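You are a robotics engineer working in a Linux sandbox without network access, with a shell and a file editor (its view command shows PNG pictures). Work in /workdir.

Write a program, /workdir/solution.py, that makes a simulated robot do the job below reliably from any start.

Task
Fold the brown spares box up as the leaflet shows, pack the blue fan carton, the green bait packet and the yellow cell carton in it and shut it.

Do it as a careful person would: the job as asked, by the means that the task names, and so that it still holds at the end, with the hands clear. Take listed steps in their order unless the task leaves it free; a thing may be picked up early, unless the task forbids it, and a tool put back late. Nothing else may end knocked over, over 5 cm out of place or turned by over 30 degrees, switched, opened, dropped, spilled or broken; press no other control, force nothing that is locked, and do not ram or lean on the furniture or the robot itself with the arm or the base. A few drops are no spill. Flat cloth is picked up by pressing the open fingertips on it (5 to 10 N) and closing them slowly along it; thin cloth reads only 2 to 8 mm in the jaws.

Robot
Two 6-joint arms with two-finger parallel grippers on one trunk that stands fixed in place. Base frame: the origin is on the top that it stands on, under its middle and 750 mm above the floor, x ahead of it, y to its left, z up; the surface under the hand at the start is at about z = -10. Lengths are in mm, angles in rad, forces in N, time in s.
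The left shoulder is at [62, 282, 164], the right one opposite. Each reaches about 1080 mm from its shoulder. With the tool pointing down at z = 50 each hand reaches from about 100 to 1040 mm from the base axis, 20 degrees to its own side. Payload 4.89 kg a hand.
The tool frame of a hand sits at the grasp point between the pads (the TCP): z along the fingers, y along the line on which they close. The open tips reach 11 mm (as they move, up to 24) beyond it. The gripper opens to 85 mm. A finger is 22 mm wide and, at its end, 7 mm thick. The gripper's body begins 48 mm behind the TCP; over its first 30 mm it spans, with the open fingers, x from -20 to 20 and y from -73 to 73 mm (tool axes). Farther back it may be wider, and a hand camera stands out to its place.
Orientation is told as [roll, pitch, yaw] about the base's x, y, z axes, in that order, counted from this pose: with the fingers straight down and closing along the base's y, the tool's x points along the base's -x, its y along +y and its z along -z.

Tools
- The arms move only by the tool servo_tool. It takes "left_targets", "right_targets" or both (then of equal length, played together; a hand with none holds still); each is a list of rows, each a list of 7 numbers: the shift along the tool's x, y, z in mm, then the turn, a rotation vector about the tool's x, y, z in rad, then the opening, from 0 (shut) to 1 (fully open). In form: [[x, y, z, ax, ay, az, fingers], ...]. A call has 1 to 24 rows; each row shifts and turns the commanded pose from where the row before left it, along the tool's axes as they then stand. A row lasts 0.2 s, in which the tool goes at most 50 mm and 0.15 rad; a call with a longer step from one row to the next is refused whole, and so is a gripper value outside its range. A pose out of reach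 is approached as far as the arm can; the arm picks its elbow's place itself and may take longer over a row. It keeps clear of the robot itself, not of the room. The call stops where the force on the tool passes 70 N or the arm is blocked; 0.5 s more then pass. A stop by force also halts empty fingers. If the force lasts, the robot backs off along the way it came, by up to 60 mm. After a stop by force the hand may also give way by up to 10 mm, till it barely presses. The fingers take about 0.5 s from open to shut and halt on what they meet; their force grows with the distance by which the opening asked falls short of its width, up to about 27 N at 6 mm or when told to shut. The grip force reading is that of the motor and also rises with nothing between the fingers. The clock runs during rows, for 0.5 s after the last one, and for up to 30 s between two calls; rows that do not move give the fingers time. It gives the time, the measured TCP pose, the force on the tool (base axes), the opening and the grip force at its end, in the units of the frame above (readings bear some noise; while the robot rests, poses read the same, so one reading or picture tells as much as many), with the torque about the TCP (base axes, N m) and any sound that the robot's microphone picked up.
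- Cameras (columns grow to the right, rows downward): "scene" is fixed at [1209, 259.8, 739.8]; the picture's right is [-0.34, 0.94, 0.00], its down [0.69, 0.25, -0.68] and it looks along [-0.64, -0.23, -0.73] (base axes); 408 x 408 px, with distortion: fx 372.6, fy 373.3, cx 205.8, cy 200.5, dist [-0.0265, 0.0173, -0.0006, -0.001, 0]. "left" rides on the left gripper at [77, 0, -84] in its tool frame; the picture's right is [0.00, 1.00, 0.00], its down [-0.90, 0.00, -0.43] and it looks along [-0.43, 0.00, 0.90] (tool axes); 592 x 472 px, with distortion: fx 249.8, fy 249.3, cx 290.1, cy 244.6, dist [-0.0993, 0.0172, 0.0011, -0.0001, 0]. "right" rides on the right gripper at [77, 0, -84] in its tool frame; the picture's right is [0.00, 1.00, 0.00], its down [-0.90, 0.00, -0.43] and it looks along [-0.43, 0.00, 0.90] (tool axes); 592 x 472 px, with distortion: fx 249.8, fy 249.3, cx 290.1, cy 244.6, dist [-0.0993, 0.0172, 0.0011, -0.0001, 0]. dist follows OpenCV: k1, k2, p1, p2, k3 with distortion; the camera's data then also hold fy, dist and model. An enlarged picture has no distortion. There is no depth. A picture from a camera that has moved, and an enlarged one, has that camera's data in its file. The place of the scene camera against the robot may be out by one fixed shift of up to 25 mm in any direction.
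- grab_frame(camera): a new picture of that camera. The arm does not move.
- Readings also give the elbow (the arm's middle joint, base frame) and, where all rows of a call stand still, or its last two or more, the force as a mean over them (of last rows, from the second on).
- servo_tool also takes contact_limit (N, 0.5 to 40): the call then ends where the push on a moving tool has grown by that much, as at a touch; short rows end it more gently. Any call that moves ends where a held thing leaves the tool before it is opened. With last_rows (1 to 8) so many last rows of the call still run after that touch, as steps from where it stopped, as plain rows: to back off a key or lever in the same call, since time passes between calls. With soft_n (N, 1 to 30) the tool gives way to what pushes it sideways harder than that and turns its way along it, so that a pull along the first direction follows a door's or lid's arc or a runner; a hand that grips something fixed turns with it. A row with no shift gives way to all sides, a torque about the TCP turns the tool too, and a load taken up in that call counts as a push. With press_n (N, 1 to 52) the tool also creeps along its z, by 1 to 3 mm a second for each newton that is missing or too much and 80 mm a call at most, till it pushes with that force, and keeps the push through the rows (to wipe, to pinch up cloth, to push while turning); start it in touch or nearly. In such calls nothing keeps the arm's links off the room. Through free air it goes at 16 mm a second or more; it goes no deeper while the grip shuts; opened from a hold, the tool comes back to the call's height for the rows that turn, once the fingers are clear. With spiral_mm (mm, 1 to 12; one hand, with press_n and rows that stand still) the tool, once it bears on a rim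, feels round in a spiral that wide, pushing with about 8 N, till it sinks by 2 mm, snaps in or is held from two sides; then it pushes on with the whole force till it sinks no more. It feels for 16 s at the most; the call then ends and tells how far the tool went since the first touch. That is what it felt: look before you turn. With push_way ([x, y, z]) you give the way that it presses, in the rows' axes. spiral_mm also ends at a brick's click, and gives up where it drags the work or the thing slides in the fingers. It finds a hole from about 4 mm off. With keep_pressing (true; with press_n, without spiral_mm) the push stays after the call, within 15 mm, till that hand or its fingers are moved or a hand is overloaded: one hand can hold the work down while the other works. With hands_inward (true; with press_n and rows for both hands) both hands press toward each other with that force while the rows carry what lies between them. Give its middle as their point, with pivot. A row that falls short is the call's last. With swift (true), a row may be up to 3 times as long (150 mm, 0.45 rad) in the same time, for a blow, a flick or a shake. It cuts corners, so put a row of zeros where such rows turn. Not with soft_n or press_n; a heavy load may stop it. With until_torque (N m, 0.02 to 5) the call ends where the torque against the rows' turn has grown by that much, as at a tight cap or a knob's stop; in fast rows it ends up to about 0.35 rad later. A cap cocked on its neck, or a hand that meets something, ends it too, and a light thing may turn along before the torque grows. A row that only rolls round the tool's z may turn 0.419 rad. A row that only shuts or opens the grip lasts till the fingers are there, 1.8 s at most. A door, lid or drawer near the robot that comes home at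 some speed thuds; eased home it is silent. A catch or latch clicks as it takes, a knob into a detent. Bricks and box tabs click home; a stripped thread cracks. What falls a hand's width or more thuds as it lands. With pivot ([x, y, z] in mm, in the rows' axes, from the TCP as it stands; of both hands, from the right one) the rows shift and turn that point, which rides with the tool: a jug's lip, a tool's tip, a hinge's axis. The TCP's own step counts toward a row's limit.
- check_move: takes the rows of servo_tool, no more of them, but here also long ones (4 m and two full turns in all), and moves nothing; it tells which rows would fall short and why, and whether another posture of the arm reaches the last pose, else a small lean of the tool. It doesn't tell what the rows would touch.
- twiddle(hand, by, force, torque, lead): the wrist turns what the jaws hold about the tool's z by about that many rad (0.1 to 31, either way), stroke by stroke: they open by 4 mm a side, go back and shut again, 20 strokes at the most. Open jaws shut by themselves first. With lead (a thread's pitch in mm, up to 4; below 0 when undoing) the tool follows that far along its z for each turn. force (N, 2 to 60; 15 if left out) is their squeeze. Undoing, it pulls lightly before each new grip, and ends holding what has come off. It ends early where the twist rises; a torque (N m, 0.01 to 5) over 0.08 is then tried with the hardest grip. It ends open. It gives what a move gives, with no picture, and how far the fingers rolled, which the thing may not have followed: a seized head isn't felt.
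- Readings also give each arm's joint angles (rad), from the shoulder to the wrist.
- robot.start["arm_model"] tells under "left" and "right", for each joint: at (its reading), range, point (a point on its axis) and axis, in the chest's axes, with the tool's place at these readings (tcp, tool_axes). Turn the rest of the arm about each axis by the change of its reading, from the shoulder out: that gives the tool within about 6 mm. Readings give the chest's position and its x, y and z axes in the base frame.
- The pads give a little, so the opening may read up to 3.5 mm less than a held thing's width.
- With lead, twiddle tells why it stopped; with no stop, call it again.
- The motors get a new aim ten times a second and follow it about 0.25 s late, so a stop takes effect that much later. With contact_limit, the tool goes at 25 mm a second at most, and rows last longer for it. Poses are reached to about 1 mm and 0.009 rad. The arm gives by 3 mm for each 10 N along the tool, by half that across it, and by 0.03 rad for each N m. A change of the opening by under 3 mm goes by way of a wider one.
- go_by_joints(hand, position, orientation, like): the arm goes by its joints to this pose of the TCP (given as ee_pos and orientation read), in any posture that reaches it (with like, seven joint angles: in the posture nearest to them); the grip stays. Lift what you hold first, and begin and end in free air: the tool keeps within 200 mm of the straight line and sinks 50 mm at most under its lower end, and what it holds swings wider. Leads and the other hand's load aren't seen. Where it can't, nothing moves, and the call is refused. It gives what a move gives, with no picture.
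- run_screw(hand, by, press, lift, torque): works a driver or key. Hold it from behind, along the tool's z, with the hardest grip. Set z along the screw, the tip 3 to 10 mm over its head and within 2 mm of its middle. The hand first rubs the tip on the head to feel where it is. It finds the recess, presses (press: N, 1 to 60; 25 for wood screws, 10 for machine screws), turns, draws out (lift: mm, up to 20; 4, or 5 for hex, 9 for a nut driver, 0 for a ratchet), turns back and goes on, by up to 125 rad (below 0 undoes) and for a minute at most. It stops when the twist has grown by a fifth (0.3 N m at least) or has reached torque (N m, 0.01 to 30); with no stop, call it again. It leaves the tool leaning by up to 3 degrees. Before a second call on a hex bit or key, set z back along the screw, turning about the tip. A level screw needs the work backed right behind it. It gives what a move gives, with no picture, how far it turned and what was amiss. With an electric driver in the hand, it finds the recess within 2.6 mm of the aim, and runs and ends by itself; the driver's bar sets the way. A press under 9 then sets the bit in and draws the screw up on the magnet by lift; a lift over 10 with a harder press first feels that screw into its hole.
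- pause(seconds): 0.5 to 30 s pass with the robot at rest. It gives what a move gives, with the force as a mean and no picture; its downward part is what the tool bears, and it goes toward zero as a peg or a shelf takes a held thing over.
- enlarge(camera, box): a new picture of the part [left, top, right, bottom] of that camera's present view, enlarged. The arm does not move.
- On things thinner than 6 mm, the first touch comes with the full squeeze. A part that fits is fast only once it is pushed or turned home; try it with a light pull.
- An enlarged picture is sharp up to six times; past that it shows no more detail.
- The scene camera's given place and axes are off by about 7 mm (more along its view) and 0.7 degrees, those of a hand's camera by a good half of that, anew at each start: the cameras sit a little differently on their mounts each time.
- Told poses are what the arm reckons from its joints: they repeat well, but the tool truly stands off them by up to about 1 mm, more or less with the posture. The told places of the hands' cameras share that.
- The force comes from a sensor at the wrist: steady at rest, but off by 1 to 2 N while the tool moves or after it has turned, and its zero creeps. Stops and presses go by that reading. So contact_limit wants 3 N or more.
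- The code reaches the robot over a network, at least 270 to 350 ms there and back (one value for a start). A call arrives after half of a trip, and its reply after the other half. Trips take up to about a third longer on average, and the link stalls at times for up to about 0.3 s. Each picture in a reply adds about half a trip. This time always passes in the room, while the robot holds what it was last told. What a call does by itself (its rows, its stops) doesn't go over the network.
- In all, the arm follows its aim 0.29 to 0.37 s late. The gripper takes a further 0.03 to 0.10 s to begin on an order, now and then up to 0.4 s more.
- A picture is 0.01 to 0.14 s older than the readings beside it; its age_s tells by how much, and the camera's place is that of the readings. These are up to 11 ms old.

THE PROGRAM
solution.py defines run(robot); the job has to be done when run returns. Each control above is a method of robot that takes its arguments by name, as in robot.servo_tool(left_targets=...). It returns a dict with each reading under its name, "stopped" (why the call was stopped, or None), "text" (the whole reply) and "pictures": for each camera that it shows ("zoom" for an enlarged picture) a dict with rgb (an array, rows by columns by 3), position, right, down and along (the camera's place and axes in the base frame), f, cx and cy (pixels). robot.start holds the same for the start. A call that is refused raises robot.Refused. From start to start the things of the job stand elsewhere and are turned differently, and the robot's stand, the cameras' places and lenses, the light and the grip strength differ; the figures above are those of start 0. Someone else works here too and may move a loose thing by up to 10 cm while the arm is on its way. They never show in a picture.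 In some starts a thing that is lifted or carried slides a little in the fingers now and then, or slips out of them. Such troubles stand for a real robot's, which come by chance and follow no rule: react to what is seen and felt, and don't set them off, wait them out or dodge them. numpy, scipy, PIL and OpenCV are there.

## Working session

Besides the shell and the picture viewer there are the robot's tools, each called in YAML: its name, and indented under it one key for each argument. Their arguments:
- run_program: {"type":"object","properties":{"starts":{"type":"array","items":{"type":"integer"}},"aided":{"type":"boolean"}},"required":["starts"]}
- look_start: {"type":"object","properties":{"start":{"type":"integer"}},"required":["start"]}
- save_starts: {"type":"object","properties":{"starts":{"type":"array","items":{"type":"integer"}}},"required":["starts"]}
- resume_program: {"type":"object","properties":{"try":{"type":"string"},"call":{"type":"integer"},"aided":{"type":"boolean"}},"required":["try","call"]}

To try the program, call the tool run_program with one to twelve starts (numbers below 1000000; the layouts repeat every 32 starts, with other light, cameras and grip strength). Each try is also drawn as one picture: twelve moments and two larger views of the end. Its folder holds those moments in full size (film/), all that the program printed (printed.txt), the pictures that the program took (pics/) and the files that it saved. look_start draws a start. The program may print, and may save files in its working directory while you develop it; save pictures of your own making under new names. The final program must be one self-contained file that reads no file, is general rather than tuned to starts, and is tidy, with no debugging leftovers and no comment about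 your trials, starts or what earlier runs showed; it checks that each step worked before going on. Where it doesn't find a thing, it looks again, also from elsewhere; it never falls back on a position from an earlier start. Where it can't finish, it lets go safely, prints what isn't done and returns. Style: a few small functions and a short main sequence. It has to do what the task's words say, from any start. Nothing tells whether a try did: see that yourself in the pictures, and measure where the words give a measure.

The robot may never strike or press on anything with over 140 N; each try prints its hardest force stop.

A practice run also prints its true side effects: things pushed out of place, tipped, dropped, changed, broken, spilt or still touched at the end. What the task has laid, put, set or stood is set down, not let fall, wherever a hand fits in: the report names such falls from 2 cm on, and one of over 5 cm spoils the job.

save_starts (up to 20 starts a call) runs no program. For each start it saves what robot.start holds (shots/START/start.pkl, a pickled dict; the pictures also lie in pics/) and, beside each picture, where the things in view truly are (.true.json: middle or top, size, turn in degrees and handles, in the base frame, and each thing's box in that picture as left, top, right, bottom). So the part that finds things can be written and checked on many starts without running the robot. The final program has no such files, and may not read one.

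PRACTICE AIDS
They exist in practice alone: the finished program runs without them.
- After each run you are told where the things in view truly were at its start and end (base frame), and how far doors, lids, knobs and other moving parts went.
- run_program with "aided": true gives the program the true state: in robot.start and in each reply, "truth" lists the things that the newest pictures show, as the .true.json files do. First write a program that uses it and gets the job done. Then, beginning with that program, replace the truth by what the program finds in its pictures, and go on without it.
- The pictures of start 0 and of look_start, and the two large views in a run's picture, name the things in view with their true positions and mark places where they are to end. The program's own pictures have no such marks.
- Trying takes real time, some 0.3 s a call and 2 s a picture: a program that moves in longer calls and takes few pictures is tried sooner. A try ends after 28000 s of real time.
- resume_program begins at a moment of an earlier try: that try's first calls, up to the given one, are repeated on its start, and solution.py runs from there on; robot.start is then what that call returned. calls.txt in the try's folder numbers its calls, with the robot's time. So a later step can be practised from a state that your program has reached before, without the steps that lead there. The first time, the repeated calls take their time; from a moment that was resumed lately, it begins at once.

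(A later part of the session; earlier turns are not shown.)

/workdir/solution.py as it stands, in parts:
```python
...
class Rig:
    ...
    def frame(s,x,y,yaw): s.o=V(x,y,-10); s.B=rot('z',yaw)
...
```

```bash
cd /workdir && mkdir -p src && cat > src/a_rig.py <<'EOF'
import cv2
import numpy as np
from scipy.optimize import least_squares
from scipy.spatial.transform import Rotation

TABLE = -10.0
DOWN = np.diag([-1.0, 1.0, -1.0])
ARM_FOOT = {'left': (60, 420), 'right': (60, -420)}
LEAST_SPIN = {'left': -15, 'right': 15}
FIELDS = ('x', 'y', 'z', 'spin', 'lean_x', 'lean_y', 'gap')
to = dict


class Unfinished(Exception):
    """A step failed and could not be put right."""


def sin(degrees):
    return np.sin(np.radians(degrees))


def cos(degrees):
    return np.cos(np.radians(degrees))


def wrap(degrees, period=360):
    return (degrees + period / 2) % period - period / 2


def turned(points, degrees):
    return np.asarray(points, float) @ [[cos(degrees), sin(degrees)], [-sin(degrees), cos(degrees)]]


def placed(points, place):
    """Points of a frame that lies at place = (x, y, yaw), in the base frame."""
    return turned(points, place[2]) + place[:2]


def tip_length(gap):
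    """How far the fingertips reach beyond the TCP."""
    return np.sqrt(57.5 ** 2 - (gap / 2 - 5.7) ** 2) - 33.4


def tool_frame(pose):
    lean = Rotation.from_rotvec([-pose[5], pose[4], 0], degrees=True)
    axes = (lean * Rotation.from_euler('z', pose[3] - 180, degrees=True)).as_matrix() @ DOWN
    return pose[:3] + [0, 0, TABLE] - tip_length(pose[6]) * axes[:, 2], axes


def servo_row(start, end):
    (here, axes), (there, new_axes) = tool_frame(start), tool_frame(end)
    turn = Rotation.from_matrix(axes.T @ new_axes).as_rotvec()
    return np.r_[(there - here) @ axes, turn, np.clip(end[6] / 85, 0, 1)].round(7).tolist()


class Rig:
    """Moves the hands through waypoints given in the frame that lies at self.place.

    A pose holds FIELDS: the point between the fingertips (z above the table), the azimuth of the
    hand's camera, the degrees by which the wrist leans toward x and y, and the opening in mm.
    """

    def __init__(self, robot):
        self.robot, self.state, self.place = robot, robot.start, np.zeros(3)
        self.aim = {hand: self.measured(hand) for hand in ARM_FOOT}

    def measured(self, hand):
        turn = Rotation.from_euler('xyz', self.state[hand + '_orientation'])
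        up, gap = turn.apply([0, 0, 1]), min(self.state[hand + '_opening'], 85)
        lean = np.degrees(up[:2]) / np.sinc(np.arccos(min(up[2], 1)) / np.pi)
        spin = (Rotation.from_rotvec([lean[1], -lean[0], 0], degrees=True) * turn).as_rotvec(degrees=True)[2]
        tip = self.state[hand + '_ee_pos'] - tip_length(gap) * up - [0, 0, TABLE]
        return np.r_[tip, (spin + 180 - LEAST_SPIN[hand]) % 360 + LEAST_SPIN[hand], lean, gap]

    def local(self, pose):
        yaw = self.place[2]
        values = np.r_[turned(pose[:2] - self.place[:2], -yaw), pose[2], pose[3] - yaw, turned(pose[4:6], -yaw), pose[6]]
        return dict(zip(FIELDS, values))

    def pose(self, hand):
        return self.local(self.measured(hand))

    def force(self, hand):
        force = self.state[hand + '_wrist_force']
        return np.r_[turned(force[:2], -self.place[2]), force[2]]

    def changed(self, hand, pose, change):
        p = np.array(list({**self.local(pose), **change}.values()), float)
        spin = (p[3] + self.place[2] - LEAST_SPIN[hand]) % 360 + LEAST_SPIN[hand]
        return np.r_[placed(p[:2], self.place), p[2], spin, turned(p[4:6], self.place[2]), p[6]]

    def move(self, hand, *waypoints, **options):
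        return self.move_hands({hand: waypoints}, **options)

    def move_hands(self, ways, step=30, rest=0):
        """Each waypoint names the fields that change. Tells whether the move ran to its end."""
        paths = {hand: [self.aim[hand]] for hand in ways}
        for changes in zip(*ways.values()):
            ends = {hand: self.changed(hand, paths[hand][-1], change) for hand, change in zip(ways, changes)}
            spans = [ends[hand] - paths[hand][-1] for hand in ways]
            rows = 1 + int(max(max(np.linalg.norm(s[:3]) / step, np.linalg.norm(s[3:6]) / 8) for s in spans))
            for hand, path in paths.items():
                path.extend(np.linspace(path[-1], ends[hand], rows + 1)[1:])
        for path in paths.values():
            path.extend([path[-1]] * rest)
        for first in range(0, len(path) - 1, 24):
            parts = {hand: path[first:first + 25] for hand, path in paths.items()}
            self.state = self.robot.servo_tool(
                **{hand + '_targets': list(map(servo_row, part, part[1:])) for hand, part in parts.items()})
            self.aim.update({hand: part[-1] for hand, part in parts.items()})
            if self.state['stopped'] or 'out of reach' in self.state['text']:
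                for hand in self.aim if self.state['stopped'] else ways:
                    self.aim[hand] = np.r_[self.measured(hand)[:6], self.aim[hand][6]]
                return False
        return True
EOF
cat > src/z_dbg.py <<'EOF'


np.set_printoptions(suppress=True,precision=1,linewidth=200)
class Spy:
    def __init__(s,robot): s.r=robot; s.start=robot.start; s.Refused=robot.Refused; s.T={}; s.t=robot.start.get('time',0); s.n=0; s.take(robot.start)
    def take(s,r):
        s.t=r.get('time',s.t)
        for t in r.get('truth') or []: s.T[t['name'].replace('brown spares box','').strip()]=dict(t,time=s.t)
    def __getattr__(s,n):
        def f(**kw):
            r=getattr(s.r,n)(**kw); s.n+=1; s.take(r)
            if n in('servo_tool','pause'):
                odd=[l[:130] for l in r['text'].split('\n') if not l.startswith(('time','left_','right_','chest','left joints','right joints','stops so'))]
                if odd: print('  !',s.n,odd)
            return r
        return f
def short(n): return ''.join(w[0] for w in n.split())
def show(g,tag,h,names=''):
    T=g.robot.T; p=g.pose(h); A={short(n):t for n,t in T.items() if 'now' in t}
    a=' '.join(f"{n}={A[n]['now']:.0f}"+('' if A[n]['time']==g.robot.t else '?') for n in (sorted(A) if names=='all' else names.split()) if n in A)
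    b=T.get('')
    print(f"{g.robot.n} {tag} {h[0]}({p['x']:.1f} {p['y']:.1f} {p['z']:.1f}) g{p['gap']:.0f} F({' '.join('%.0f'%f for f in g.force(h))})",a,*(('|',*map(int,b['centre']),int(b['yaw']),b['tilt']) if b else ()))
def true_place(g,cams=('scene',)):
    for c in cams: g.robot.grab_frame(camera=c)
    b=g.robot.T['']; return np.array([*b['centre'][:2],b['yaw']])
EOF
cat > src/e1.py <<'EOF'


def press(rig, hand, depth):
    """Bears on the card under the shut fingers; the arm yields outward, so the aim is drawn in."""
    pose = rig.local(rig.aim[hand])
    out = turned(rig.aim[hand][:2] - ARM_FOOT[hand], -rig.place[2])
    x, y = (pose['x'], pose['y']) - 0.25 * depth * out / np.linalg.norm(out)
    touch = 3 + 11 * sin(np.hypot(pose['lean_x'], pose['lean_y']))
    rig.move(hand, to(z=touch + 8))
    rig.move(hand, to(z=touch), to(x=x, y=y, z=touch - depth), step=4, rest=1)


def drag(rig, shift):
    rig.move('left', to(x=0, y=20, z=120, spin=180 - rig.place[2], lean_x=0, lean_y=0, gap=0))
    press(rig, 'left', 8)
    x, y = turned(shift, -rig.place[2]) / 0.85 + (0, 20)
    rig.move('left', to(x=x, y=y), step=10, rest=1)
    rig.move('left', to(z=150))


def hold(rig, hand, x, y, azimuth, lean=25):
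    rig.move(hand, to(x=x, y=y, z=110, spin=azimuth, lean_x=lean * cos(azimuth), lean_y=lean * sin(azimuth), gap=0))
    press(rig, hand, 17)
    show(rig, 'hold', hand)


def fold_side(rig, s):
    n = 'ls' if s < 0 else 'rs'
    def face(u, z): return to(x=s * (81.5 + 11 + u), z=z)
    spin = min((0, 180), key=lambda a: abs(wrap(a + rig.place[2] - 110)))
    rig.move('left', to(face(54, 110), y=10, spin=spin, lean_x=0, lean_y=0, gap=0), to(z=8))
    rig.move('left', to(z=-3), step=3, rest=2)
    z = rig.pose('left')['z'] + .5
    rig.move('left', to(z=z), face(40, z), step=3, rest=1); show(rig, 'edge', 'left', n)
    rig.move('left', *[face(40 * cos(a), z + 40 * sin(a)) for a in range(4, 41, 4)], *[face(44 * cos(a), z + 42 * sin(a)) for a in (50, 60, 70)],
             face(0, 36), face(-14, 33), face(-24, 27), step=5)
    rig.robot.pause(seconds=6); show(rig, 'over', 'left', n)
    rig.move('left', face(-10, 40), face(20, 44), to(z=110), step=8); show(rig, 'rel', 'left', n)


def carry(rig, s, places):
    spin = min((90, 270), key=lambda a: abs(wrap(a + (rig.place[2] + places[-1][2]) / 2 - 165)))
    grip = to(x=s * 81.5, y=0, z=14, spin=spin, lean_x=0, lean_y=0, gap=0)
    rig.move('left', to(grip, x=s * 86, z=110, gap=45), to(z=14))
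    rig.move('left', to(grip, gap=24), to(gap=12), grip, rest=3); show(rig, 'grip', 'left', 'ls rs')
    for rig.place in places:
        rig.move('left', grip, step=15); show(rig, 'carry', 'left', 'ls rs')
    rig.move('left', to(gap=12), to(gap=24), to(gap=45), rest=3)
    rig.move('left', to(z=110))


def fold_ear(rig, hand, s, e, angle=120):
    n = 'lr'[s > 0] + 'fb'[e > 0] + 'e'
    def finger(a, r=36):
        """Beside the ear when that is turned in by a."""
        off = 1.5 + 11 * abs(sin(a)) + 9 * abs(cos(a))
        return to(x=s * (86 - r * sin(a) + off * cos(a)), y=e * (58.3 + r * cos(a) + off * sin(a)))
    rig.move(hand, to(x=s * 118, y=e * 96, z=80, spin=90 * e, lean_x=0, lean_y=0, gap=0), to(z=16))
    rig.move(hand, *[finger(a) for a in np.linspace(0, angle, 9)], step=8)
    rig.robot.pause(seconds=2); show(rig, 'ear', hand, n + ' ls rs')
    rig.move(hand, *[finger(a) for a in np.linspace(angle, 50, 5)], to(z=80), step=15); show(rig, 'rel', hand, n + ' ls rs')
EOF
cat > src/run.py <<'EOF'


def run(robot):
    rig = Rig(Spy(robot))
    rig.move('right', to(x=450, y=-150, z=330))
    rig.place = true_place(rig)
    drag(rig, (760, 65 + 75 * abs(cos(rig.place[2]))) - rig.place[:2])
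    rig.place = true_place(rig)
    s = 1 if abs(wrap(rig.place[2] - 80)) < 90 else -1
    out = wrap(rig.place[2] + 90 - 90 * s)
    az = max(215, out + 100) - rig.place[2]
    rig.move('left', to(x=s * 150, y=10, z=150))
    hold(rig, 'right', 42 * cos(az), 42 * sin(az), az)
    fold_side(rig, s)
    rig.move('right', to(z=150)); keep, rig.place = rig.place, np.zeros(3)
    rig.move('right', to(x=450, y=-100, z=330)); rig.place = keep
    carry(rig, s, [np.array([760, 100, rig.place[2] / 2]), np.array([750, 145, 0.])])
    rig.move('left', to(x=-s * 150, y=10, z=150, spin=180))
    rig.place = true_place(rig); print(rig.place)
    hold(rig, 'right', 0, -42, 270)
    fold_side(rig, -s)
    for s in (1, -1): fold_ear(rig, 'left', s, 1)
    rig.move('right', to(z=110), to(y=-120, z=130, lean_y=0))
    hold(rig, 'left', 0, 32, 90, 30)
    true_place(rig)
    for s in (1, -1): fold_ear(rig, 'right', s, -1)
    true_place(rig, ('scene', 'left', 'right')); show(rig, 'end', 'left', 'all')
EOF
cat src/a_rig.py src/z_dbg.py src/e1.py src/run.py > solution.py
```

```text
(no output)
```

run_program:
  starts: [25]
  aided: true

```text
start 25: the program ran to its end; ended at 175 s after 62 calls; force stops 0; side effects: spares box back is still touched; picture: runs/018_start25/film.png
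truly, at the start (base frame, mm): brown spares box middle [703.0, 31.0, -8.0], turned -90.0 degrees; blue fan carton middle [313.0, -34.0, 11.0], turned -82.0 degrees; brown spares box inside top [704.0, 31.0, -7.0], turned -90.0 degrees; green bait packet middle [397.0, -18.0, 11.0], turned -79.0 degrees; yellow cell carton middle [480.0, -2.0, 12.0], turned -76.0 degrees; brown spares box right front ear middle [615.0, -73.0, -8.0], turned to -0.0 degrees (shut 90.0, open 0.0); brown spares box left front ear middle [616.0, 135.0, -8.0], turned to -0.0 degrees (shut 90.0, open 0.0); narrow parts board middle [397.0, -18.0, -4.0], turned -79.0 degrees; brown spares box left side middle [703.0, 135.0, -8.0], turned to -0.0 degrees (shut 90.0, open 0.0); brown spares box right side middle [702.0, -73.0, -8.0], turned to -0.0 degrees (shut 90.0, open 0.0); brown spares box inner wall middle [567.0, 31.0, -8.0], turned to 0.0 degrees (shut 90.0, open 0.0); brown spares box wall top middle [592.0, 31.0, -8.0], turned to -0.0 degrees (shut 90.0, open 0.0); brown spares box front wall middle [618.0, 31.0, -8.0], turned to -0.0 degrees (shut 90.0, open 0.0); box leaflet middle [864.0, -276.0, 123.0], turned 174.0 degrees; brown spares box left back ear middle [787.0, 135.0, -8.0], turned to 0.0 degrees (shut 90.0, open 0.0); brown spares box right back ear middle [786.0, -73.0, -8.0], turned to 0.0 degrees (shut 90.0, open 0.0)
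truly, at the end (base frame, mm): brown spares box middle [755.0, 62.0, -9.0], turned -91.0 degrees; blue fan carton middle [313.0, -34.0, 11.0], turned -82.0 degrees; brown spares box inside top [757.0, 62.0, -7.0], turned -91.0 degrees; green bait packet middle [397.0, -18.0, 11.0], turned -79.0 degrees; yellow cell carton middle [480.0, -2.0, 12.0], turned -76.0 degrees; brown spares box back wall middle [840.0, 60.0, -9.0], turned to 0.2 degrees (shut 90.0, open 0.0); brown spares box front wall middle [671.0, 64.0, -8.0], turned to 0.1 degrees (shut 90.0, open 0.0); brown spares box left front ear middle [671.0, 167.0, -3.0], turned to 0.3 degrees (shut 90.0, open 0.0); brown spares box left back ear middle [841.0, 163.0, -3.0], turned to 0.3 degrees (shut 90.0, open 0.0); brown spares box wall top middle [645.0, 64.0, -8.0], turned to -0.0 degrees (shut 90.0, open 0.0); brown spares box left side middle [758.0, 165.0, -3.0], turned to 13.7 degrees (shut 90.0, open 0.0); brown spares box inner wall middle [620.0, 65.0, -8.0], turned to -0.0 degrees (shut 90.0, open 0.0); brown spares box lid middle [919.0, 59.0, -8.0], turned to 0.0 degrees (shut 90.0, open 0.0); brown spares box left lid wing middle [923.0, 152.0, -8.0], turned to 0.1 degrees (shut 90.0, open 0.0); brown spares box right front ear middle [684.0, -7.0, 24.0], turned to 65.1 degrees (shut 90.0, open 0.0); brown spares box right back ear middle [837.0, -32.0, 11.0], turned to 0.3 degrees (shut 90.0, open 0.0)
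truly, parts that move: brown spares box right front ear turns from 90 (shut) to 0 (open) degrees: -0 at the start, -0 to 116.9 on the way, 65.1 at the end; brown spares box left front ear turns from 90 (shut) to 0 (open) degrees: -0 at the start, -0 to 0.3 on the way, 0.3 at the end; brown spares box left side turns from 90 (shut) to 0 (open) degrees: -0 at the start, -0 to 13.7 on the way, 13.7 at the end; brown spares box right side turns from 90 (shut) to 0 (open) degrees: -0 at the start, -0 to 108.4 on the way, 59.6 at the end; brown spares box inner wall turns from 90 (shut) to 0 (open) degrees: 0 at the start, 0 to 0 on the way, -0 at the end; brown spares box wall top turns from 90 (shut) to 0 (open) degrees: -0 at the start, -0 to -0 on the way, -0 at the end; brown spares box front wall turns from 90 (shut) to 0 (open) degrees: -0 at the start, -0 to 0.2 on the way, 0.1 at the end; brown spares box left back ear turns from 90 (shut) to 0 (open) degrees: 0 at the start, 0 to 0.4 on the way, 0.3 at the end
12 hold r(24.3 -34.0 7.0) g0 F(-4 7 27)  | 761 64 -8 -91 0
15 edge l(-136.9 9.9 0.5) g0 F(-9 1 -2) ls=0 | 760 64 -8 -92 0
18 over l(-68.9 9.4 27.5) g0 F(-0 0 -2) ls=14 | 760 63 -8 -92 0
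19 rel l(-112.8 10.0 109.9) g0 F(-1 0 -2) ls=14 | 760 63 -8 -92 0
23 grip l(-82.1 -0.5 13.6) g0 F(-0 -0 -0) ls=14 rs=0 | 758 62 -8 -92 0
24 carry l(-82.0 0.1 12.9) g0 F(0 0 1) ls=14 rs=0 | 758 62 -8 -92 0
25 carry l(-81.8 0.8 13.2) g0 F(-0 -1 1) ls=14 rs=0 | 758 62 -8 -92 0
[758.  62. -92.]
32 hold r(-0.1 -42.9 6.8) g0 F(-1 4 26)  | 758 62 -8 -92 0
35 edge l(135.8 10.1 0.4) g0 F(11 2 -1) rs=0 | 758 63 -8 -91 0
  ! 36 ['left hand out of reach, approached as far as the arm can: row 23 (row 23: the arm would meet the other arm; short by 3.0 mm and 0.']
37 over l(81.7 9.6 33.2) g0 F(3 -0 -0) rs=108 | 757 64 -8 -91 0
38 rel l(111.3 9.9 108.9) g0 F(-0 -0 -2) rs=63 | 757 63 -8 -91 0
  ! 39 ['left hand out of reach, approached as far as the arm can: row 11 (row 11: joint 3 at its end (1 is at the shoulder); short by 9.0 ']
41 ear l(46.6 54.2 83.3) g0 F(-1 1 -3) rbe=0 ls=14 rs=63 | 757 63 -8 -91 0
42 rel l(68.3 93.0 79.7) g0 F(-1 -1 -3) rbe=0 ls=14 rs=63 | 757 63 -8 -91 0
45 ear l(-46.7 53.3 16.5) g0 F(-1 0 -3) lbe=0 ls=14 rs=63 | 757 63 -8 -91 0
46 rel l(-68.6 93.4 80.0) g0 F(-1 -0 -3) lbe=0 ls=14 rs=63 | 757 63 -8 -91 0
  ! 48 ['left hand out of reach, approached as far as the arm can: row 3 (row 3: joint 3 at its end (1 is at the shoulder); short by 18.0 m']
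50 hold l(-31.3 58.5 4.9) g0 F(-0 -0 29)  | 755 62 -9 -91 0
54 ear r(45.9 -54.2 17.1) g0 F(-0 -1 -0) rfe=117 ls=14 rs=63 | 755 62 -9 -91 0
55 rel r(67.7 -94.0 81.4) g0 F(-0 -1 -0) rfe=65 ls=14 rs=60 | 755 62 -9 -91 0
  ! 57 ['right hand out of reach, approached as far as the arm can: row 16 (row 16: the arm would meet the other arm; short by 4.0 mm and 0']
58 ear r(-48.9 -67.2 17.2) g0 F(0 -0 -1) lfe=0 ls=14 rs=60? | 755 62 -9 -91 0
  ! 59 ['right hand out of reach, approached as far as the arm can: row 1 (row 1: the arm would meet the other arm; short by 14.0 mm and 0.']
59 rel r(-49.0 -67.2 17.2) g0 F(0 -0 -1) lfe=0 ls=14 rs=60? | 755 62 -9 -91 0
62 end l(-31.4 58.5 4.9) g0 F(-0 -1 29) bw=0 fw=0 iw=-0 l=0 lbe=0 lf=-0? lfe=0 llw=0 ls=14 rbe=0 rfe=65 rlw=0? rs=60? wt=-0 | 755 62 -9 -91 0
```

```bash
cd /workdir && python3 - <<'EOF'
s=open('src/a_rig.py').read()
s=s.replace("import cv2\n","from contextlib import contextmanager\n\nimport cv2\n")
s=s.replace('''    def measured(self, hand):''','''    @contextmanager
    def frame(self, x, y, yaw):
        """Within this block waypoints are given in a frame set in the present one."""
        outer = self.place
        self.place = np.r_[placed((x, y), outer), outer[2] + yaw]
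        try:
            yield
        finally:
            self.place = outer

    def measured(self, hand):''')
open('src/a_rig.py','w').write(s)
s=open('src/e1.py').read()
a=s.index('def fold_side'); b=s.index('def carry')
s=s[:a]+'''def lift_edge(rig, hand, length, spin, n=''):
    """In a frame with its y on the crease and its x along the panel: catches the free edge and swings it up."""
    rig.move(hand, to(x=length + 20, y=0, z=110, spin=spin, lean_x=0, lean_y=0, gap=0), to(z=8))
    rig.move(hand, to(z=-3), step=3, rest=2)
    z = rig.pose(hand)['z'] + .5
    rig.move(hand, to(z=z), to(x=length + 11 - 4), step=3, rest=1); show(rig, 'edge', hand, n)
    crease = rig.pose(hand)['x'] - length
    reach = length - 5.5
    rig.move(hand, *[to(x=crease + reach * cos(a), z=z + reach * sin(a)) for a in [0, 0, *np.arange(0, 45, 150 / length)]]); show(rig, '45', hand, n)
    return crease


def fold_side(rig, s):
    n = 'ls' if s < 0 else 'rs'
    with rig.frame(s * 81.5, 10, 90 - 90 * s):
        c = lift_edge(rig, 'left', 45, min((0, 180), key=lambda a: abs(wrap(a + rig.place[2] - 110))), n)
        rig.move('left', *[to(x=c + u, z=z) for u, z in ((22, 36), (0, 36), (-14, 33), (-24, 27))], step=5)
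        rig.robot.pause(seconds=6); show(rig, 'over', 'left', n)
        rig.move('left', to(x=c - 10, z=40), to(x=c + 20, z=44), to(z=110), step=8); show(rig, 'rel', 'left', n)


'''+s[b:]
s=s.replace("press(rig, hand, 17)","press(rig, hand, 24)").replace("0.25 * depth","0.2 * depth")
open('src/e1.py','w').write(s)
s=open('src/z_dbg.py').read()
s=s.replace("if odd: print('  !',s.n,odd)","if odd: print('  !',s.n,odd)\n                if STRICT and (r['stopped'] or 'out of reach' in r['text']): raise Unfinished('stop')")
s+='''STRICT=True
def run(robot):
    rig = Rig(Spy(robot))
    try: main(rig)
    except Unfinished as e: print('UNFINISHED', e)
'''
open('src/z_dbg.py','w').write(s)
s=open('src/run.py').read()
s=s.replace("def run(robot):\n    rig = Rig(Spy(robot))\n","def main(rig):\n")
open('src/run.py','w').write(s)
EOF
cat src/a_rig.py src/z_dbg.py src/e1.py src/run.py > solution.py
```

```text
(no output)
```

run_program:
  starts: [25]
  aided: true

```text
start 25: the program ran to its end; ended at 160 s after 53 calls; force stops 0; side effects: spares box is still touched; picture: runs/019_start25/film.png
truly, at the start (base frame, mm): brown spares box middle [703.0, 31.0, -8.0], turned -90.0 degrees; blue fan carton middle [313.0, -34.0, 11.0], turned -82.0 degrees; brown spares box inside top [704.0, 31.0, -7.0], turned -90.0 degrees; green bait packet middle [397.0, -18.0, 11.0], turned -79.0 degrees; yellow cell carton middle [480.0, -2.0, 12.0], turned -76.0 degrees; brown spares box right front ear middle [615.0, -73.0, -8.0], turned to -0.0 degrees (shut 90.0, open 0.0); brown spares box left front ear middle [616.0, 135.0, -8.0], turned to -0.0 degrees (shut 90.0, open 0.0); narrow parts board middle [397.0, -18.0, -4.0], turned -79.0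 degrees; brown spares box left side middle [703.0, 135.0, -8.0], turned to -0.0 degrees (shut 90.0, open 0.0); brown spares box right side middle [702.0, -73.0, -8.0], turned to -0.0 degrees (shut 90.0, open 0.0); brown spares box inner wall middle [567.0, 31.0, -8.0], turned to 0.0 degrees (shut 90.0, open 0.0); brown spares box wall top middle [592.0, 31.0, -8.0], turned to -0.0 degrees (shut 90.0, open 0.0); brown spares box front wall middle [618.0, 31.0, -8.0], turned to -0.0 degrees (shut 90.0, open 0.0); box leaflet middle [864.0, -276.0, 123.0], turned 174.0 degrees; brown spares box left back ear middle [787.0, 135.0, -8.0], turned to 0.0 degrees (shut 90.0, open 0.0); brown spares box right back ear middle [786.0, -73.0, -8.0], turned to 0.0 degrees (shut 90.0, open 0.0)
truly, at the end (base frame, mm): brown spares box middle [750.0, 142.0, -9.0], turned 1.0 degrees; blue fan carton middle [313.0, -34.0, 11.0], turned -82.0 degrees; brown spares box inside top [750.0, 144.0, -7.0], turned 1.0 degrees; green bait packet middle [397.0, -18.0, 11.0], turned -79.0 degrees; yellow cell carton middle [480.0, -2.0, 12.0], turned -76.0 degrees; brown spares box back wall middle [750.0, 226.0, -8.0], turned to 0.8 degrees (shut 90.0, open 0.0); brown spares box right back ear middle [814.0, 211.0, 19.0], turned to 67.2 degrees (shut 90.0, open 0.0); brown spares box left back ear middle [685.0, 211.0, 19.0], turned to 63.7 degrees (shut 90.0, open 0.0); brown spares box right front ear middle [838.0, 56.0, 13.0], turned to -0.2 degrees (shut 90.0, open 0.0); brown spares box right side middle [837.0, 143.0, 13.0], turned to 76.5 degrees (shut 90.0, open 0.0); brown spares box left side middle [663.0, 141.0, 13.0], turned to 75.7 degrees (shut 90.0, open 0.0); brown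 spares box lid middle [749.0, 305.0, -8.0], turned to -0.6 degrees (shut 90.0, open 0.0); brown spares box front wall middle [751.0, 58.0, -8.0], turned to 0.2 degrees (shut 90.0, open 0.0); brown spares box wall top middle [751.0, 32.0, -8.0], turned to -0.0 degrees (shut 90.0, open 0.0); brown spares box inner wall middle [752.0, 6.0, -8.0], turned to -0.0 degrees (shut 90.0, open 0.0); brown spares box right lid wing middle [842.0, 309.0, -8.0], turned to 0.0 degrees (shut 90.0, open 0.0)
truly, parts that move: brown spares box right front ear turns from 90 (shut) to 0 (open) degrees: -0 at the start, -0.2 to 0.4 on the way, -0.2 at the end; brown spares box left front ear turns from 90 (shut) to 0 (open) degrees: -0 at the start, -0 to 0.3 on the way, 0 at the end; brown spares box left side turns from 90 (shut) to 0 (open) degrees: -0 at the start, -0 to 131 on the way, 75.7 at the end; brown spares box right side turns from 90 (shut) to 0 (open) degrees: -0 at the start, -0 to 133 on the way, 76.5 at the end; brown spares box inner wall turns from 90 (shut) to 0 (open) degrees: 0 at the start, 0 to 0 on the way, -0 at the end; brown spares box wall top turns from 90 (shut) to 0 (open) degrees: -0 at the start, -0 to -0 on the way, -0 at the end; brown spares box front wall turns from 90 (shut) to 0 (open) degrees: -0 at the start, -0 to 0.2 on the way, 0.2 at the end; brown spares box left back ear turns from 90 (shut) to 0 (open) degrees: 0 at the start, 0 to 114.1 on the way, 63.7 at the end
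12 hold r(24.8 -33.6 6.8) g0 F(-6 4 39)  | 761 65 -8 -92 0
15 edge l(55.6 0.2 0.6) g0 F(8 0 -2) ls=0 | 761 64 -8 -92 0
16 45 l(43.7 -0.5 30.4) g0 F(11 2 1) ls=41 | 761 63 -8 -92 0
18 over l(-12.0 0.1 29.1) g0 F(2 0 0) ls=131 | 761 63 -8 -92 0
19 rel l(30.7 0.3 109.4) g0 F(1 0 -2) ls=77 | 761 63 -8 -92 0
23 grip l(-82.1 -0.3 13.5) g3 F(-1 -1 0) ls=90 rs=0 | 759 65 -8 -92 0
24 carry l(-81.7 1.1 13.5) g3 F(0 -0 1) ls=90 rs=0 | 759 99 -8 -46 0
25 carry l(-81.5 0.8 13.7) g3 F(-0 -0 2) ls=90 rs=0 | 750 143 -8 0 0
[753. 144.   0.]
32 hold r(-0.6 -42.4 6.8) g0 F(1 4 38)  | 753 144 -8 0 0
35 edge l(55.5 1.2 0.7) g0 F(9 0 -1) rs=1 | 753 144 -8 0 0
36 45 l(43.3 1.8 30.7) g0 F(10 2 4) rs=42 | 751 143 -8 1 0
38 over l(-12.8 0.4 27.4) g0 F(3 1 1) rs=133 | 751 143 -8 1 0
39 rel l(30.6 0.4 108.0) g0 F(-0 0 -0) rs=78 | 752 143 -8 1 0
42 ear l(47.7 55.0 14.6) g0 F(-0 2 -2) rbe=120 ls=77 rs=82 | 752 143 -8 1 0
43 rel l(68.9 94.3 78.0) g0 F(-0 1 -3) rbe=67 ls=77 rs=76 | 752 143 -8 1 0
46 ear l(-46.4 54.9 14.5) g0 F(0 2 -2) lbe=114 ls=83 rs=76 | 752 143 -8 1 0
47 rel l(-68.3 94.3 78.2) g0 F(-0 1 -3) lbe=64 ls=76 rs=76 | 752 143 -8 1 0
51 hold l(-0.3 32.4 7.8) g0 F(-6 -5 49)  | 750 142 -9 1 0
  ! 53 ['right hand out of reach, approached as far as the arm can: row 4 (row 4: joint 3 at its end (1 is at the shoulder); short by 7.0 m']
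UNFINISHED stop
```

```bash
cd /workdir && python3 - <<'EOF'
s=open('src/e1.py').read()
s=s.replace("to(x=s * 118, y=e * 96,","to(x=s * 110, y=e * 96,")
s+='''

def front(rig):
    N='fw wt iw ls rs lfe rfe'
    with rig.frame(0, -61.6, -90):
        c = lift_edge(rig, 'right', 93.4, 0, 'fw wt iw')
        rig.move('right', *[to(x=c + 88 * cos(a), z=88 * sin(a)) for a in (50, 55, 60, 70)], to(x=c + 10, z=86), step=6); show(rig, '80', 'right', N)
        for a in range(0, 91, 15):
            r = 38
            rig.move('right', to(x=11 - r * sin(a) + 1.5 * cos(a), z=46.5 + r * cos(a) + 1.5 * sin(a)), step=4); show(rig, a, 'right', N)
'''
open('src/e1.py','w').write(s)
EOF
cp src/run.py src/run_full.py
cat > src/run.py <<'EOF'
def rehold(rig, hand):
    """after a resume the commanded pose is deeper than the measured one"""
    a=rig.aim[hand]; out=a[:2]-ARM_FOOT[hand]; a[:2]-=.2*24*out/np.linalg.norm(out); a[2]-=23.3; a[6]=0
def main(rig):
    rehold(rig,'left'); rig.place = true_place(rig)
    for s in (1, -1): fold_ear(rig, 'right', s, -1)
    rig.place = true_place(rig, ('scene', 'left', 'right')); show(rig, 'end', 'left', 'all')
    front(rig)
    true_place(rig, ('scene', 'left', 'right'))
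EOF
cat src/a_rig.py src/z_dbg.py src/e1.py src/run.py > solution.py; tail -5 runs/019_start25/calls.txt | cut -c1-200
```

```text
49 151.4 s servo_tool
50 153.2 s servo_tool
51 156.4 s servo_tool
52 156.8 s grab_frame
53 159.7 s servo_tool
```

resume_program:
  try: "019_start25"
  call: 51
  aided: true

```text
start 25: the program ran to its end; ended at 159 s after 2 calls; force stops 0; side effects: spares box is still touched; picture: runs/020_start25/film.png
truly, at the start (base frame, mm): brown spares box middle [703.0, 31.0, -8.0], turned -90.0 degrees; blue fan carton middle [313.0, -34.0, 11.0], turned -82.0 degrees; brown spares box inside top [704.0, 31.0, -7.0], turned -90.0 degrees; green bait packet middle [397.0, -18.0, 11.0], turned -79.0 degrees; yellow cell carton middle [480.0, -2.0, 12.0], turned -76.0 degrees; brown spares box right front ear middle [615.0, -73.0, -8.0], turned to -0.0 degrees (shut 90.0, open 0.0); brown spares box left front ear middle [616.0, 135.0, -8.0], turned to -0.0 degrees (shut 90.0, open 0.0); narrow parts board middle [397.0, -18.0, -4.0], turned -79.0 degrees; brown spares box left side middle [703.0, 135.0, -8.0], turned to -0.0 degrees (shut 90.0, open 0.0); brown spares box right side middle [702.0, -73.0, -8.0], turned to -0.0 degrees (shut 90.0, open 0.0); brown spares box inner wall middle [567.0, 31.0, -8.0], turned to 0.0 degrees (shut 90.0, open 0.0); brown spares box wall top middle [592.0, 31.0, -8.0], turned to -0.0 degrees (shut 90.0, open 0.0); brown spares box front wall middle [618.0, 31.0, -8.0], turned to -0.0 degrees (shut 90.0, open 0.0); box leaflet middle [864.0, -276.0, 123.0], turned 174.0 degrees; brown spares box left back ear middle [787.0, 135.0, -8.0], turned to 0.0 degrees (shut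 90.0, open 0.0); brown spares box right back ear middle [786.0, -73.0, -8.0], turned to 0.0 degrees (shut 90.0, open 0.0)
truly, at the end (base frame, mm): brown spares box middle [750.0, 142.0, -9.0], turned 1.0 degrees; blue fan carton middle [313.0, -34.0, 11.0], turned -82.0 degrees; brown spares box inside top [750.0, 144.0, -7.0], turned 1.0 degrees; green bait packet middle [397.0, -18.0, 11.0], turned -79.0 degrees; yellow cell carton middle [480.0, -2.0, 12.0], turned -76.0 degrees; brown spares box back wall middle [750.0, 226.0, -8.0], turned to 0.8 degrees (shut 90.0, open 0.0); brown spares box right back ear middle [814.0, 211.0, 19.0], turned to 67.2 degrees (shut 90.0, open 0.0); brown spares box left back ear middle [685.0, 211.0, 19.0], turned to 63.7 degrees (shut 90.0, open 0.0); brown spares box right front ear middle [838.0, 56.0, 13.0], turned to -0.2 degrees (shut 90.0, open 0.0); brown spares box right side middle [837.0, 143.0, 13.0], turned to 76.5 degrees (shut 90.0, open 0.0); brown spares box left side middle [663.0, 141.0, 13.0], turned to 75.7 degrees (shut 90.0, open 0.0); brown spares box lid middle [749.0, 305.0, -8.0], turned to -0.6 degrees (shut 90.0, open 0.0); brown spares box front wall middle [751.0, 58.0, -8.0], turned to 0.2 degrees (shut 90.0, open 0.0); brown spares box wall top middle [751.0, 32.0, -8.0], turned to -0.0 degrees (shut 90.0, open 0.0); brown spares box inner wall middle [752.0, 6.0, -8.0], turned to -0.0 degrees (shut 90.0, open 0.0); brown spares box right lid wing middle [842.0, 309.0, -8.0], turned to 0.0 degrees (shut 90.0, open 0.0)
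truly, parts that move: brown spares box right front ear turns from 90 (shut) to 0 (open) degrees: -0 at the start, -0.2 to 0.4 on the way, -0.2 at the end; brown spares box left front ear turns from 90 (shut) to 0 (open) degrees: -0 at the start, -0 to 0.3 on the way, 0 at the end; brown spares box left side turns from 90 (shut) to 0 (open) degrees: -0 at the start, -0 to 131 on the way, 75.7 at the end; brown spares box right side turns from 90 (shut) to 0 (open) degrees: -0 at the start, -0 to 133 on the way, 76.5 at the end; brown spares box inner wall turns from 90 (shut) to 0 (open) degrees: 0 at the start, 0 to 0 on the way, -0 at the end; brown spares box wall top turns from 90 (shut) to 0 (open) degrees: -0 at the start, -0 to -0 on the way, -0 at the end; brown spares box front wall turns from 90 (shut) to 0 (open) degrees: -0 at the start, -0 to 0.2 on the way, 0.2 at the end; brown spares box left back ear turns from 90 (shut) to 0 (open) degrees: 0 at the start, 0 to 114.1 on the way, 63.7 at the end
  ! 2 ['right hand out of reach, approached as far as the arm can: row 5 (row 5: joint 3 at its end (1 is at the shoulder); short by 24.0 ']
UNFINISHED stop
```

```bash
cd /workdir && python3 - <<'EOF'
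s=open('src/e1.py').read()
s=s.replace("z=80, spin=90 * e, lean_x=0, lean_y=0, gap=0), to(z=16))","z=70, spin=90 * e, lean_x=-5, lean_y=12 * e, gap=0), to(z=16))").replace("to(z=80), step=15)","to(z=70), step=15)")
open('src/e1.py','w').write(s)
EOF
cat src/a_rig.py src/z_dbg.py src/e1.py src/run.py > solution.py
```

```text
(no output)
```

resume_program:
  try: "019_start25"
  call: 51
  aided: true

```text
start 25: the program ran to its end; ended at 217 s after 28 calls; force stops 0; side effects: spares box is still touched; spares box inner is still touched; picture: runs/021_start25/film.png
truly, at the start (base frame, mm): brown spares box middle [703.0, 31.0, -8.0], turned -90.0 degrees; blue fan carton middle [313.0, -34.0, 11.0], turned -82.0 degrees; brown spares box inside top [704.0, 31.0, -7.0], turned -90.0 degrees; green bait packet middle [397.0, -18.0, 11.0], turned -79.0 degrees; yellow cell carton middle [480.0, -2.0, 12.0], turned -76.0 degrees; brown spares box right front ear middle [615.0, -73.0, -8.0], turned to -0.0 degrees (shut 90.0, open 0.0); brown spares box left front ear middle [616.0, 135.0, -8.0], turned to -0.0 degrees (shut 90.0, open 0.0); narrow parts board middle [397.0, -18.0, -4.0], turned -79.0 degrees; brown spares box left side middle [703.0, 135.0, -8.0], turned to -0.0 degrees (shut 90.0, open 0.0); brown spares box right side middle [702.0, -73.0, -8.0], turned to -0.0 degrees (shut 90.0, open 0.0); brown spares box inner wall middle [567.0, 31.0, -8.0], turned to 0.0 degrees (shut 90.0, open 0.0); brown spares box wall top middle [592.0, 31.0, -8.0], turned to -0.0 degrees (shut 90.0, open 0.0); brown spares box front wall middle [618.0, 31.0, -8.0], turned to -0.0 degrees (shut 90.0, open 0.0); box leaflet middle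 [864.0, -276.0, 123.0], turned 174.0 degrees; brown spares box left back ear middle [787.0, 135.0, -8.0], turned to 0.0 degrees (shut 90.0, open 0.0); brown spares box right back ear middle [786.0, -73.0, -8.0], turned to 0.0 degrees (shut 90.0, open 0.0)
truly, at the end (base frame, mm): brown spares box middle [752.0, 144.0, -9.0], turned 1.0 degrees; blue fan carton middle [313.0, -34.0, 11.0], turned -82.0 degrees; brown spares box inside top [752.0, 146.0, -7.0], turned 1.0 degrees; green bait packet middle [397.0, -18.0, 11.0], turned -79.0 degrees; yellow cell carton middle [480.0, -2.0, 12.0], turned -76.0 degrees; brown spares box inner wall middle [752.0, 116.0, 44.0], turned to 16.6 degrees (shut 90.0, open 0.0); brown spares box wall top middle [752.0, 92.0, 38.0], turned to 53.0 degrees (shut 90.0, open 0.0); brown spares box back wall middle [751.0, 228.0, -8.0], turned to 1.0 degrees (shut 90.0, open 0.0); brown spares box front wall middle [752.0, 86.0, 14.0], turned to 97.6 degrees (shut 90.0, open 0.0); brown spares box right back ear middle [816.0, 213.0, 19.0], turned to 67.2 degrees (shut 90.0, open 0.0); brown spares box left back ear middle [686.0, 213.0, 19.0], turned to 63.6 degrees (shut 90.0, open 0.0); brown spares box left front ear middle [687.0, 103.0, 19.0], turned to 127.8 degrees (shut 90.0, open 0.0); brown spares box right front ear middle [818.0, 104.0, 19.0], turned to 128.0 degrees (shut 90.0, open 0.0); brown spares box right side middle [839.0, 145.0, 13.0], turned to 75.0 degrees (shut 90.0, open 0.0); brown spares box left side middle [664.0, 143.0, 13.0], turned to 75.0 degrees (shut 90.0, open 0.0); brown spares box lid middle [750.0, 307.0, -8.0], turned to -0.6 degrees (shut 90.0, open 0.0)
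truly, parts that move: brown spares box right front ear turns from 90 (shut) to 0 (open) degrees: -0 at the start, -0.2 to 128 on the way, 128 at the end; brown spares box left front ear turns from 90 (shut) to 0 (open) degrees: -0 at the start, -0 to 127.8 on the way, 127.8 at the end; brown spares box left side turns from 90 (shut) to 0 (open) degrees: -0 at the start, -0 to 81.9 on the way, 75 at the end; brown spares box right side turns from 90 (shut) to 0 (open) degrees: -0 at the start, -0 to 82.4 on the way, 75 at the end; brown spares box inner wall turns from 90 (shut) to 0 (open) degrees: 0 at the start, 0 to 16.6 on the way, 16.6 at the end; brown spares box wall top turns from 90 (shut) to 0 (open) degrees: -0 at the start, -0 to 53 on the way, 53 at the end; brown spares box front wall turns from 90 (shut) to 0 (open) degrees: -0 at the start, -0 to 98 on the way, 97.6 at the end; brown spares box left back ear turns from 90 (shut) to 0 (open) degrees: 0 at the start, 0 to 63.7 on the way, 63.6 at the end
4 ear r(47.0 -53.3 15.6) g0 F(3 -2 -0) rfe=118 ls=76 rs=82 | 751 142 -9 0 0
5 rel r(68.2 -92.8 68.9) g0 F(3 -1 -1) rfe=66 ls=76 rs=77 | 751 142 -9 0 0
8 ear r(-46.7 -53.3 15.9) g0 F(3 -1 -0) lfe=118 ls=82 rs=77 | 751 142 -9 0 0
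9 rel r(-68.4 -92.9 70.1) g0 F(3 -0 -1) lfe=66 ls=76 rs=77 | 751 143 -9 0 0
12 end l(2.9 34.3 7.7) g0 F(-4 -3 51) bw=1 fw=0 iw=-0 l=-1 lbe=64 lfe=66 llw=0? ls=76 rbe=67 rfe=66 rlw=0? rs=77 wt=-0 | 751 143 -9 0 0
15 edge r(105.7 0.6 -0.1) g0 F(15 -1 3) fw=0 wt=-0 iw=-0 | 751 143 -9 1 0
17 45 r(75.8 0.7 61.9) g0 F(5 3 1) fw=24 wt=26 iw=14 | 752 144 -9 1 0
18 80 r(22.5 0.7 85.9) g0 F(3 3 1) fw=67 wt=23 iw=9 ls=68 rs=69 lfe=79 rfe=80 | 752 144 -9 1 0
19 0 r(12.8 0.7 84.2) g0 F(2 2 1) fw=75 wt=22 iw=8 ls=68 rs=69 lfe=83 rfe=83 | 752 144 -9 1 0
20 15 r(3.4 0.4 83.8) g0 F(3 3 0) fw=83 wt=21 iw=7 ls=68 rs=69 lfe=86 rfe=87 | 752 144 -9 1 0
21 30 r(-7.0 0.6 80.6) g0 F(2 2 1) fw=91 wt=21 iw=7 ls=68 rs=69 lfe=97 rfe=96 | 752 144 -9 1 0
22 45 r(-14.5 0.5 75.7) g0 F(3 3 3) fw=96 wt=23 iw=9 ls=68 rs=70 lfe=106 rfe=106 | 752 144 -9 1 0
23 60 r(-20.6 0.7 69.7) g0 F(3 3 4) fw=97 wt=31 iw=12 ls=69 rs=69 lfe=111 rfe=112 | 752 144 -9 1 0
24 75 r(-25.8 1.0 62.1) g0 F(2 2 8) fw=98 wt=44 iw=14 ls=71 rs=71 lfe=120 rfe=120 | 752 144 -9 1 0
25 90 r(-27.9 1.1 57.4) g0 F(1 2 16) fw=98 wt=50 iw=17 ls=74 rs=74 lfe=126 rfe=126 | 752 144 -9 1 0
```

```bash
cd /workdir && python3 - <<'EOF'
s=open('src/e1.py').read()
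s=s[:s.index('def front')]+'''def front(rig):
    N='fw wt iw ls rs lfe rfe'
    with rig.frame(0, -113.4, -90):
        c = lift_edge(rig, 'right', 41.6, 0, 'fw wt iw', .7)
        rig.move('right', to(x=c + 19, z=22), step=4); show(rig, '65', 'right', N)
    def corner(y, z): return to(y=y - 11, z=z)
    def chain(wall, flap, length):
        return (-61.6 - 51.8 * cos(wall) - length * cos(wall + flap) - 1.5 * sin(wall + flap), 1.5 + 51.8 * sin(wall) + length * sin(wall + flap) - 1.5 * cos(wall + flap))
    for w, f in ((25, 65), (45, 62), (60, 60), (75, 60), (90, 60), (90, 80)):
        rig.move('right', corner(*chain(w, f, 28)), step=4); show(rig, (w, f), 'right', N)
    y, z = chain(90, 80, 28)
    rig.move('right', to(y=y - 8, spin=180)); show(rig, 'spun', 'right', N)
    def jaws(y, z, outer=-63.5): return to(y=(y + outer) / 2, z=z, gap=y - outer)
    rig.move('right', *[jaws(y - 8, z, o) for o in np.linspace(y - 12, -65, 5)], rest=2); show(rig, 'open', 'right', N)
    for f in (100, 120, 140, 155, 165, 172):
        rig.move('right', jaws(*chain(92, f, 22 + (f - 100) / 7)), step=4, rest=2); show(rig, f, 'right', N)
    rig.move('right', to(y=-58.3, gap=0), rest=3); show(rig, 'pinch', 'right', N)
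    for z in (15, 10, 5):
        rig.move('right', to(z=z), step=2, rest=1); show(rig, z, 'right', N)
'''
s=s.replace("spin, n=''):","spin, n='', rise=1):").replace("z=z + reach * sin(a))","z=z + rise * reach * sin(a))")
open('src/e1.py','w').write(s)
s=open('src/run.py').read()
s=s.replace("    for s in (1, -1): fold_ear(rig, 'right', s, -1)\n","")
open('src/run.py','w').write(s)
EOF
cat src/a_rig.py src/z_dbg.py src/e1.py src/run.py > solution.py; sed -n 50,66p runs/021_start25/calls.txt
```

```text
50 153.2 s servo_tool
51 156.4 s servo_tool
52 156.8 s grab_frame
53 160.2 s servo_tool
54 164.6 s servo_tool
55 167.5 s pause
56 170.3 s servo_tool
57 172.9 s servo_tool
58 177.3 s servo_tool
59 180.2 s pause
60 182.9 s servo_tool
61 183.4 s grab_frame
62 183.9 s grab_frame
63 184.5 s grab_frame
64 187.3 s servo_tool
65 189.6 s servo_tool
66 192.2 s servo_tool
```

resume_program:
  try: "021_start25"
  call: 60
  aided: true

```text
start 25: the program ran to its end; ended at 224 s after 20 calls; force stops 0; side effects: spares box is still touched; spares box inner is still touched; picture: runs/022_start25/film.png
truly, at the start (base frame, mm): brown spares box middle [703.0, 31.0, -8.0], turned -90.0 degrees; blue fan carton middle [313.0, -34.0, 11.0], turned -82.0 degrees; brown spares box inside top [704.0, 31.0, -7.0], turned -90.0 degrees; green bait packet middle [397.0, -18.0, 11.0], turned -79.0 degrees; yellow cell carton middle [480.0, -2.0, 12.0], turned -76.0 degrees; brown spares box right front ear middle [615.0, -73.0, -8.0], turned to -0.0 degrees (shut 90.0, open 0.0); brown spares box left front ear middle [616.0, 135.0, -8.0], turned to -0.0 degrees (shut 90.0, open 0.0); narrow parts board middle [397.0, -18.0, -4.0], turned -79.0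 degrees; brown spares box left side middle [703.0, 135.0, -8.0], turned to -0.0 degrees (shut 90.0, open 0.0); brown spares box right side middle [702.0, -73.0, -8.0], turned to -0.0 degrees (shut 90.0, open 0.0); brown spares box inner wall middle [567.0, 31.0, -8.0], turned to 0.0 degrees (shut 90.0, open 0.0); brown spares box wall top middle [592.0, 31.0, -8.0], turned to -0.0 degrees (shut 90.0, open 0.0); brown spares box front wall middle [618.0, 31.0, -8.0], turned to -0.0 degrees (shut 90.0, open 0.0); box leaflet middle [864.0, -276.0, 123.0], turned 174.0 degrees; brown spares box left back ear middle [787.0, 135.0, -8.0], turned to 0.0 degrees (shut 90.0, open 0.0); brown spares box right back ear middle [786.0, -73.0, -8.0], turned to 0.0 degrees (shut 90.0, open 0.0)
truly, at the end (base frame, mm): brown spares box middle [752.0, 145.0, -8.0], turned 1.0 degrees; blue fan carton middle [313.0, -34.0, 11.0], turned -82.0 degrees; brown spares box inside top [752.0, 147.0, -7.0], turned 1.0 degrees; green bait packet middle [397.0, -18.0, 11.0], turned -79.0 degrees; yellow cell carton middle [480.0, -2.0, 12.0], turned -76.0 degrees; brown spares box wall top middle [753.0, 87.0, 40.0], turned to 11.3 degrees (shut 90.0, open 0.0); brown spares box inner wall middle [753.0, 108.0, 53.0], turned to 48.4 degrees (shut 90.0, open 0.0); brown spares box front wall middle [753.0, 85.0, 14.0], turned to 93.4 degrees (shut 90.0, open 0.0); brown spares box back wall middle [751.0, 230.0, -8.0], turned to 0.1 degrees (shut 90.0, open 0.0); brown spares box right back ear middle [817.0, 214.0, 20.0], turned to 67.2 degrees (shut 90.0, open 0.0); brown spares box left front ear middle [692.0, 92.0, 21.0], turned to 101.3 degrees (shut 90.0, open 0.0); brown spares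 box right front ear middle [814.0, 94.0, 21.0], turned to 101.1 degrees (shut 90.0, open 0.0); brown spares box left back ear middle [685.0, 214.0, 20.0], turned to 63.6 degrees (shut 90.0, open 0.0); brown spares box right side middle [840.0, 147.0, 13.0], turned to 72.9 degrees (shut 90.0, open 0.0); brown spares box left side middle [664.0, 144.0, 13.0], turned to 72.8 degrees (shut 90.0, open 0.0); brown spares box lid middle [750.0, 309.0, -9.0], turned to -0.6 degrees (shut 90.0, open 0.0)
truly, parts that move: brown spares box right front ear turns from 90 (shut) to 0 (open) degrees: -0 at the start, -0.2 to 118.7 on the way, 101.1 at the end; brown spares box left front ear turns from 90 (shut) to 0 (open) degrees: -0 at the start, -0 to 117.5 on the way, 101.3 at the end; brown spares box left side turns from 90 (shut) to 0 (open) degrees: -0 at the start, -0 to 81.9 on the way, 72.8 at the end; brown spares box right side turns from 90 (shut) to 0 (open) degrees: -0 at the start, -0 to 82.4 on the way, 72.9 at the end; brown spares box inner wall turns from 90 (shut) to 0 (open) degrees: 0 at the start, 0 to 48.7 on the way, 48.4 at the end; brown spares box wall top turns from 90 (shut) to 0 (open) degrees: -0 at the start, -0 to 13.2 on the way, 11.3 at the end; brown spares box front wall turns from 90 (shut) to 0 (open) degrees: -0 at the start, -0.2 to 95.3 on the way, 93.4 at the end; brown spares box left back ear turns from 90 (shut) to 0 (open) degrees: 0 at the start, 0 to 63.7 on the way, 63.6 at the end
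4 end l(2.7 34.1 7.6) g0 F(-4 -3 51) bw=1 fw=0 iw=-0 l=-1 lbe=64 lfe=66 ls=76 rbe=67 rfe=66 rs=77 wt=-0 | 751 143 -9 0 0
7 edge r(54.2 0.3 -0.1) g0 F(15 -0 2) fw=0 wt=-0 iw=-0 | 751 143 -9 0 0
8 45 r(47.9 1.7 19.7) g0 F(23 1 5) fw=-0 wt=12 iw=13 | 752 145 -9 1 0
9 65 r(34.3 0.6 22.8) g0 F(8 3 2) fw=-0 wt=13 iw=42 ls=76 rs=77 lfe=66 rfe=66 | 752 146 -9 1 0
10 (25, 65) r(0.3 -121.9 50.7) g0 F(1 -4 -1) fw=25 wt=13 iw=47 ls=76 rs=77 lfe=66 rfe=66 | 752 146 -9 1 0
11 (45, 62) r(1.0 -103.0 66.0) g0 F(3 -4 0) fw=46 wt=11 iw=42 ls=72 rs=72 lfe=70 rfe=71 | 752 146 -9 1 0
12 (60, 60) r(0.4 -86.5 71.8) g0 F(2 -3 2) fw=60 wt=10 iw=42 ls=68 rs=69 lfe=76 rfe=76 | 752 145 -9 1 0
13 (75, 60) r(0.7 -67.3 72.9) g0 F(2 -3 2) fw=76 wt=10 iw=41 ls=68 rs=69 lfe=83 rfe=84 | 752 145 -9 1 0
14 (90, 60) r(0.1 -49.2 69.1) g0 F(2 -2 4) fw=92 wt=9 iw=39 ls=68 rs=69 lfe=100 rfe=99 | 752 145 -9 1 0
15 (90, 80) r(0.8 -45.2 63.2) g0 F(2 -2 7) fw=95 wt=12 iw=46 ls=71 rs=71 lfe=106 rfe=106 | 752 145 -9 1 0
16 spun r(0.0 -43.1 60.8) g0 F(-1 -2 4) fw=95 wt=12 iw=45 ls=71 rs=71 lfe=106 rfe=106 | 752 145 -9 1 0
17 open r(0.5 -52.7 61.6) g23 F(-1 -0 5) fw=95 wt=10 iw=44 ls=70 rs=70 lfe=105 rfe=105 | 752 145 -9 1 0
18 100 r(0.6 -49.5 54.0) g27 F(-1 1 9) fw=95 wt=12 iw=48 ls=71 rs=71 lfe=107 rfe=107 | 752 145 -9 1 0
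19 120 r(0.8 -50.2 44.2) g29 F(-0 -0 6) fw=93 wt=9 iw=42 ls=71 rs=71 lfe=100 rfe=100 | 752 145 -9 1 0
  ! 20 ['stopped in row 5 (right hand): the held thing left the tool; the commanded pose is now the measured one']
UNFINISHED stop
```

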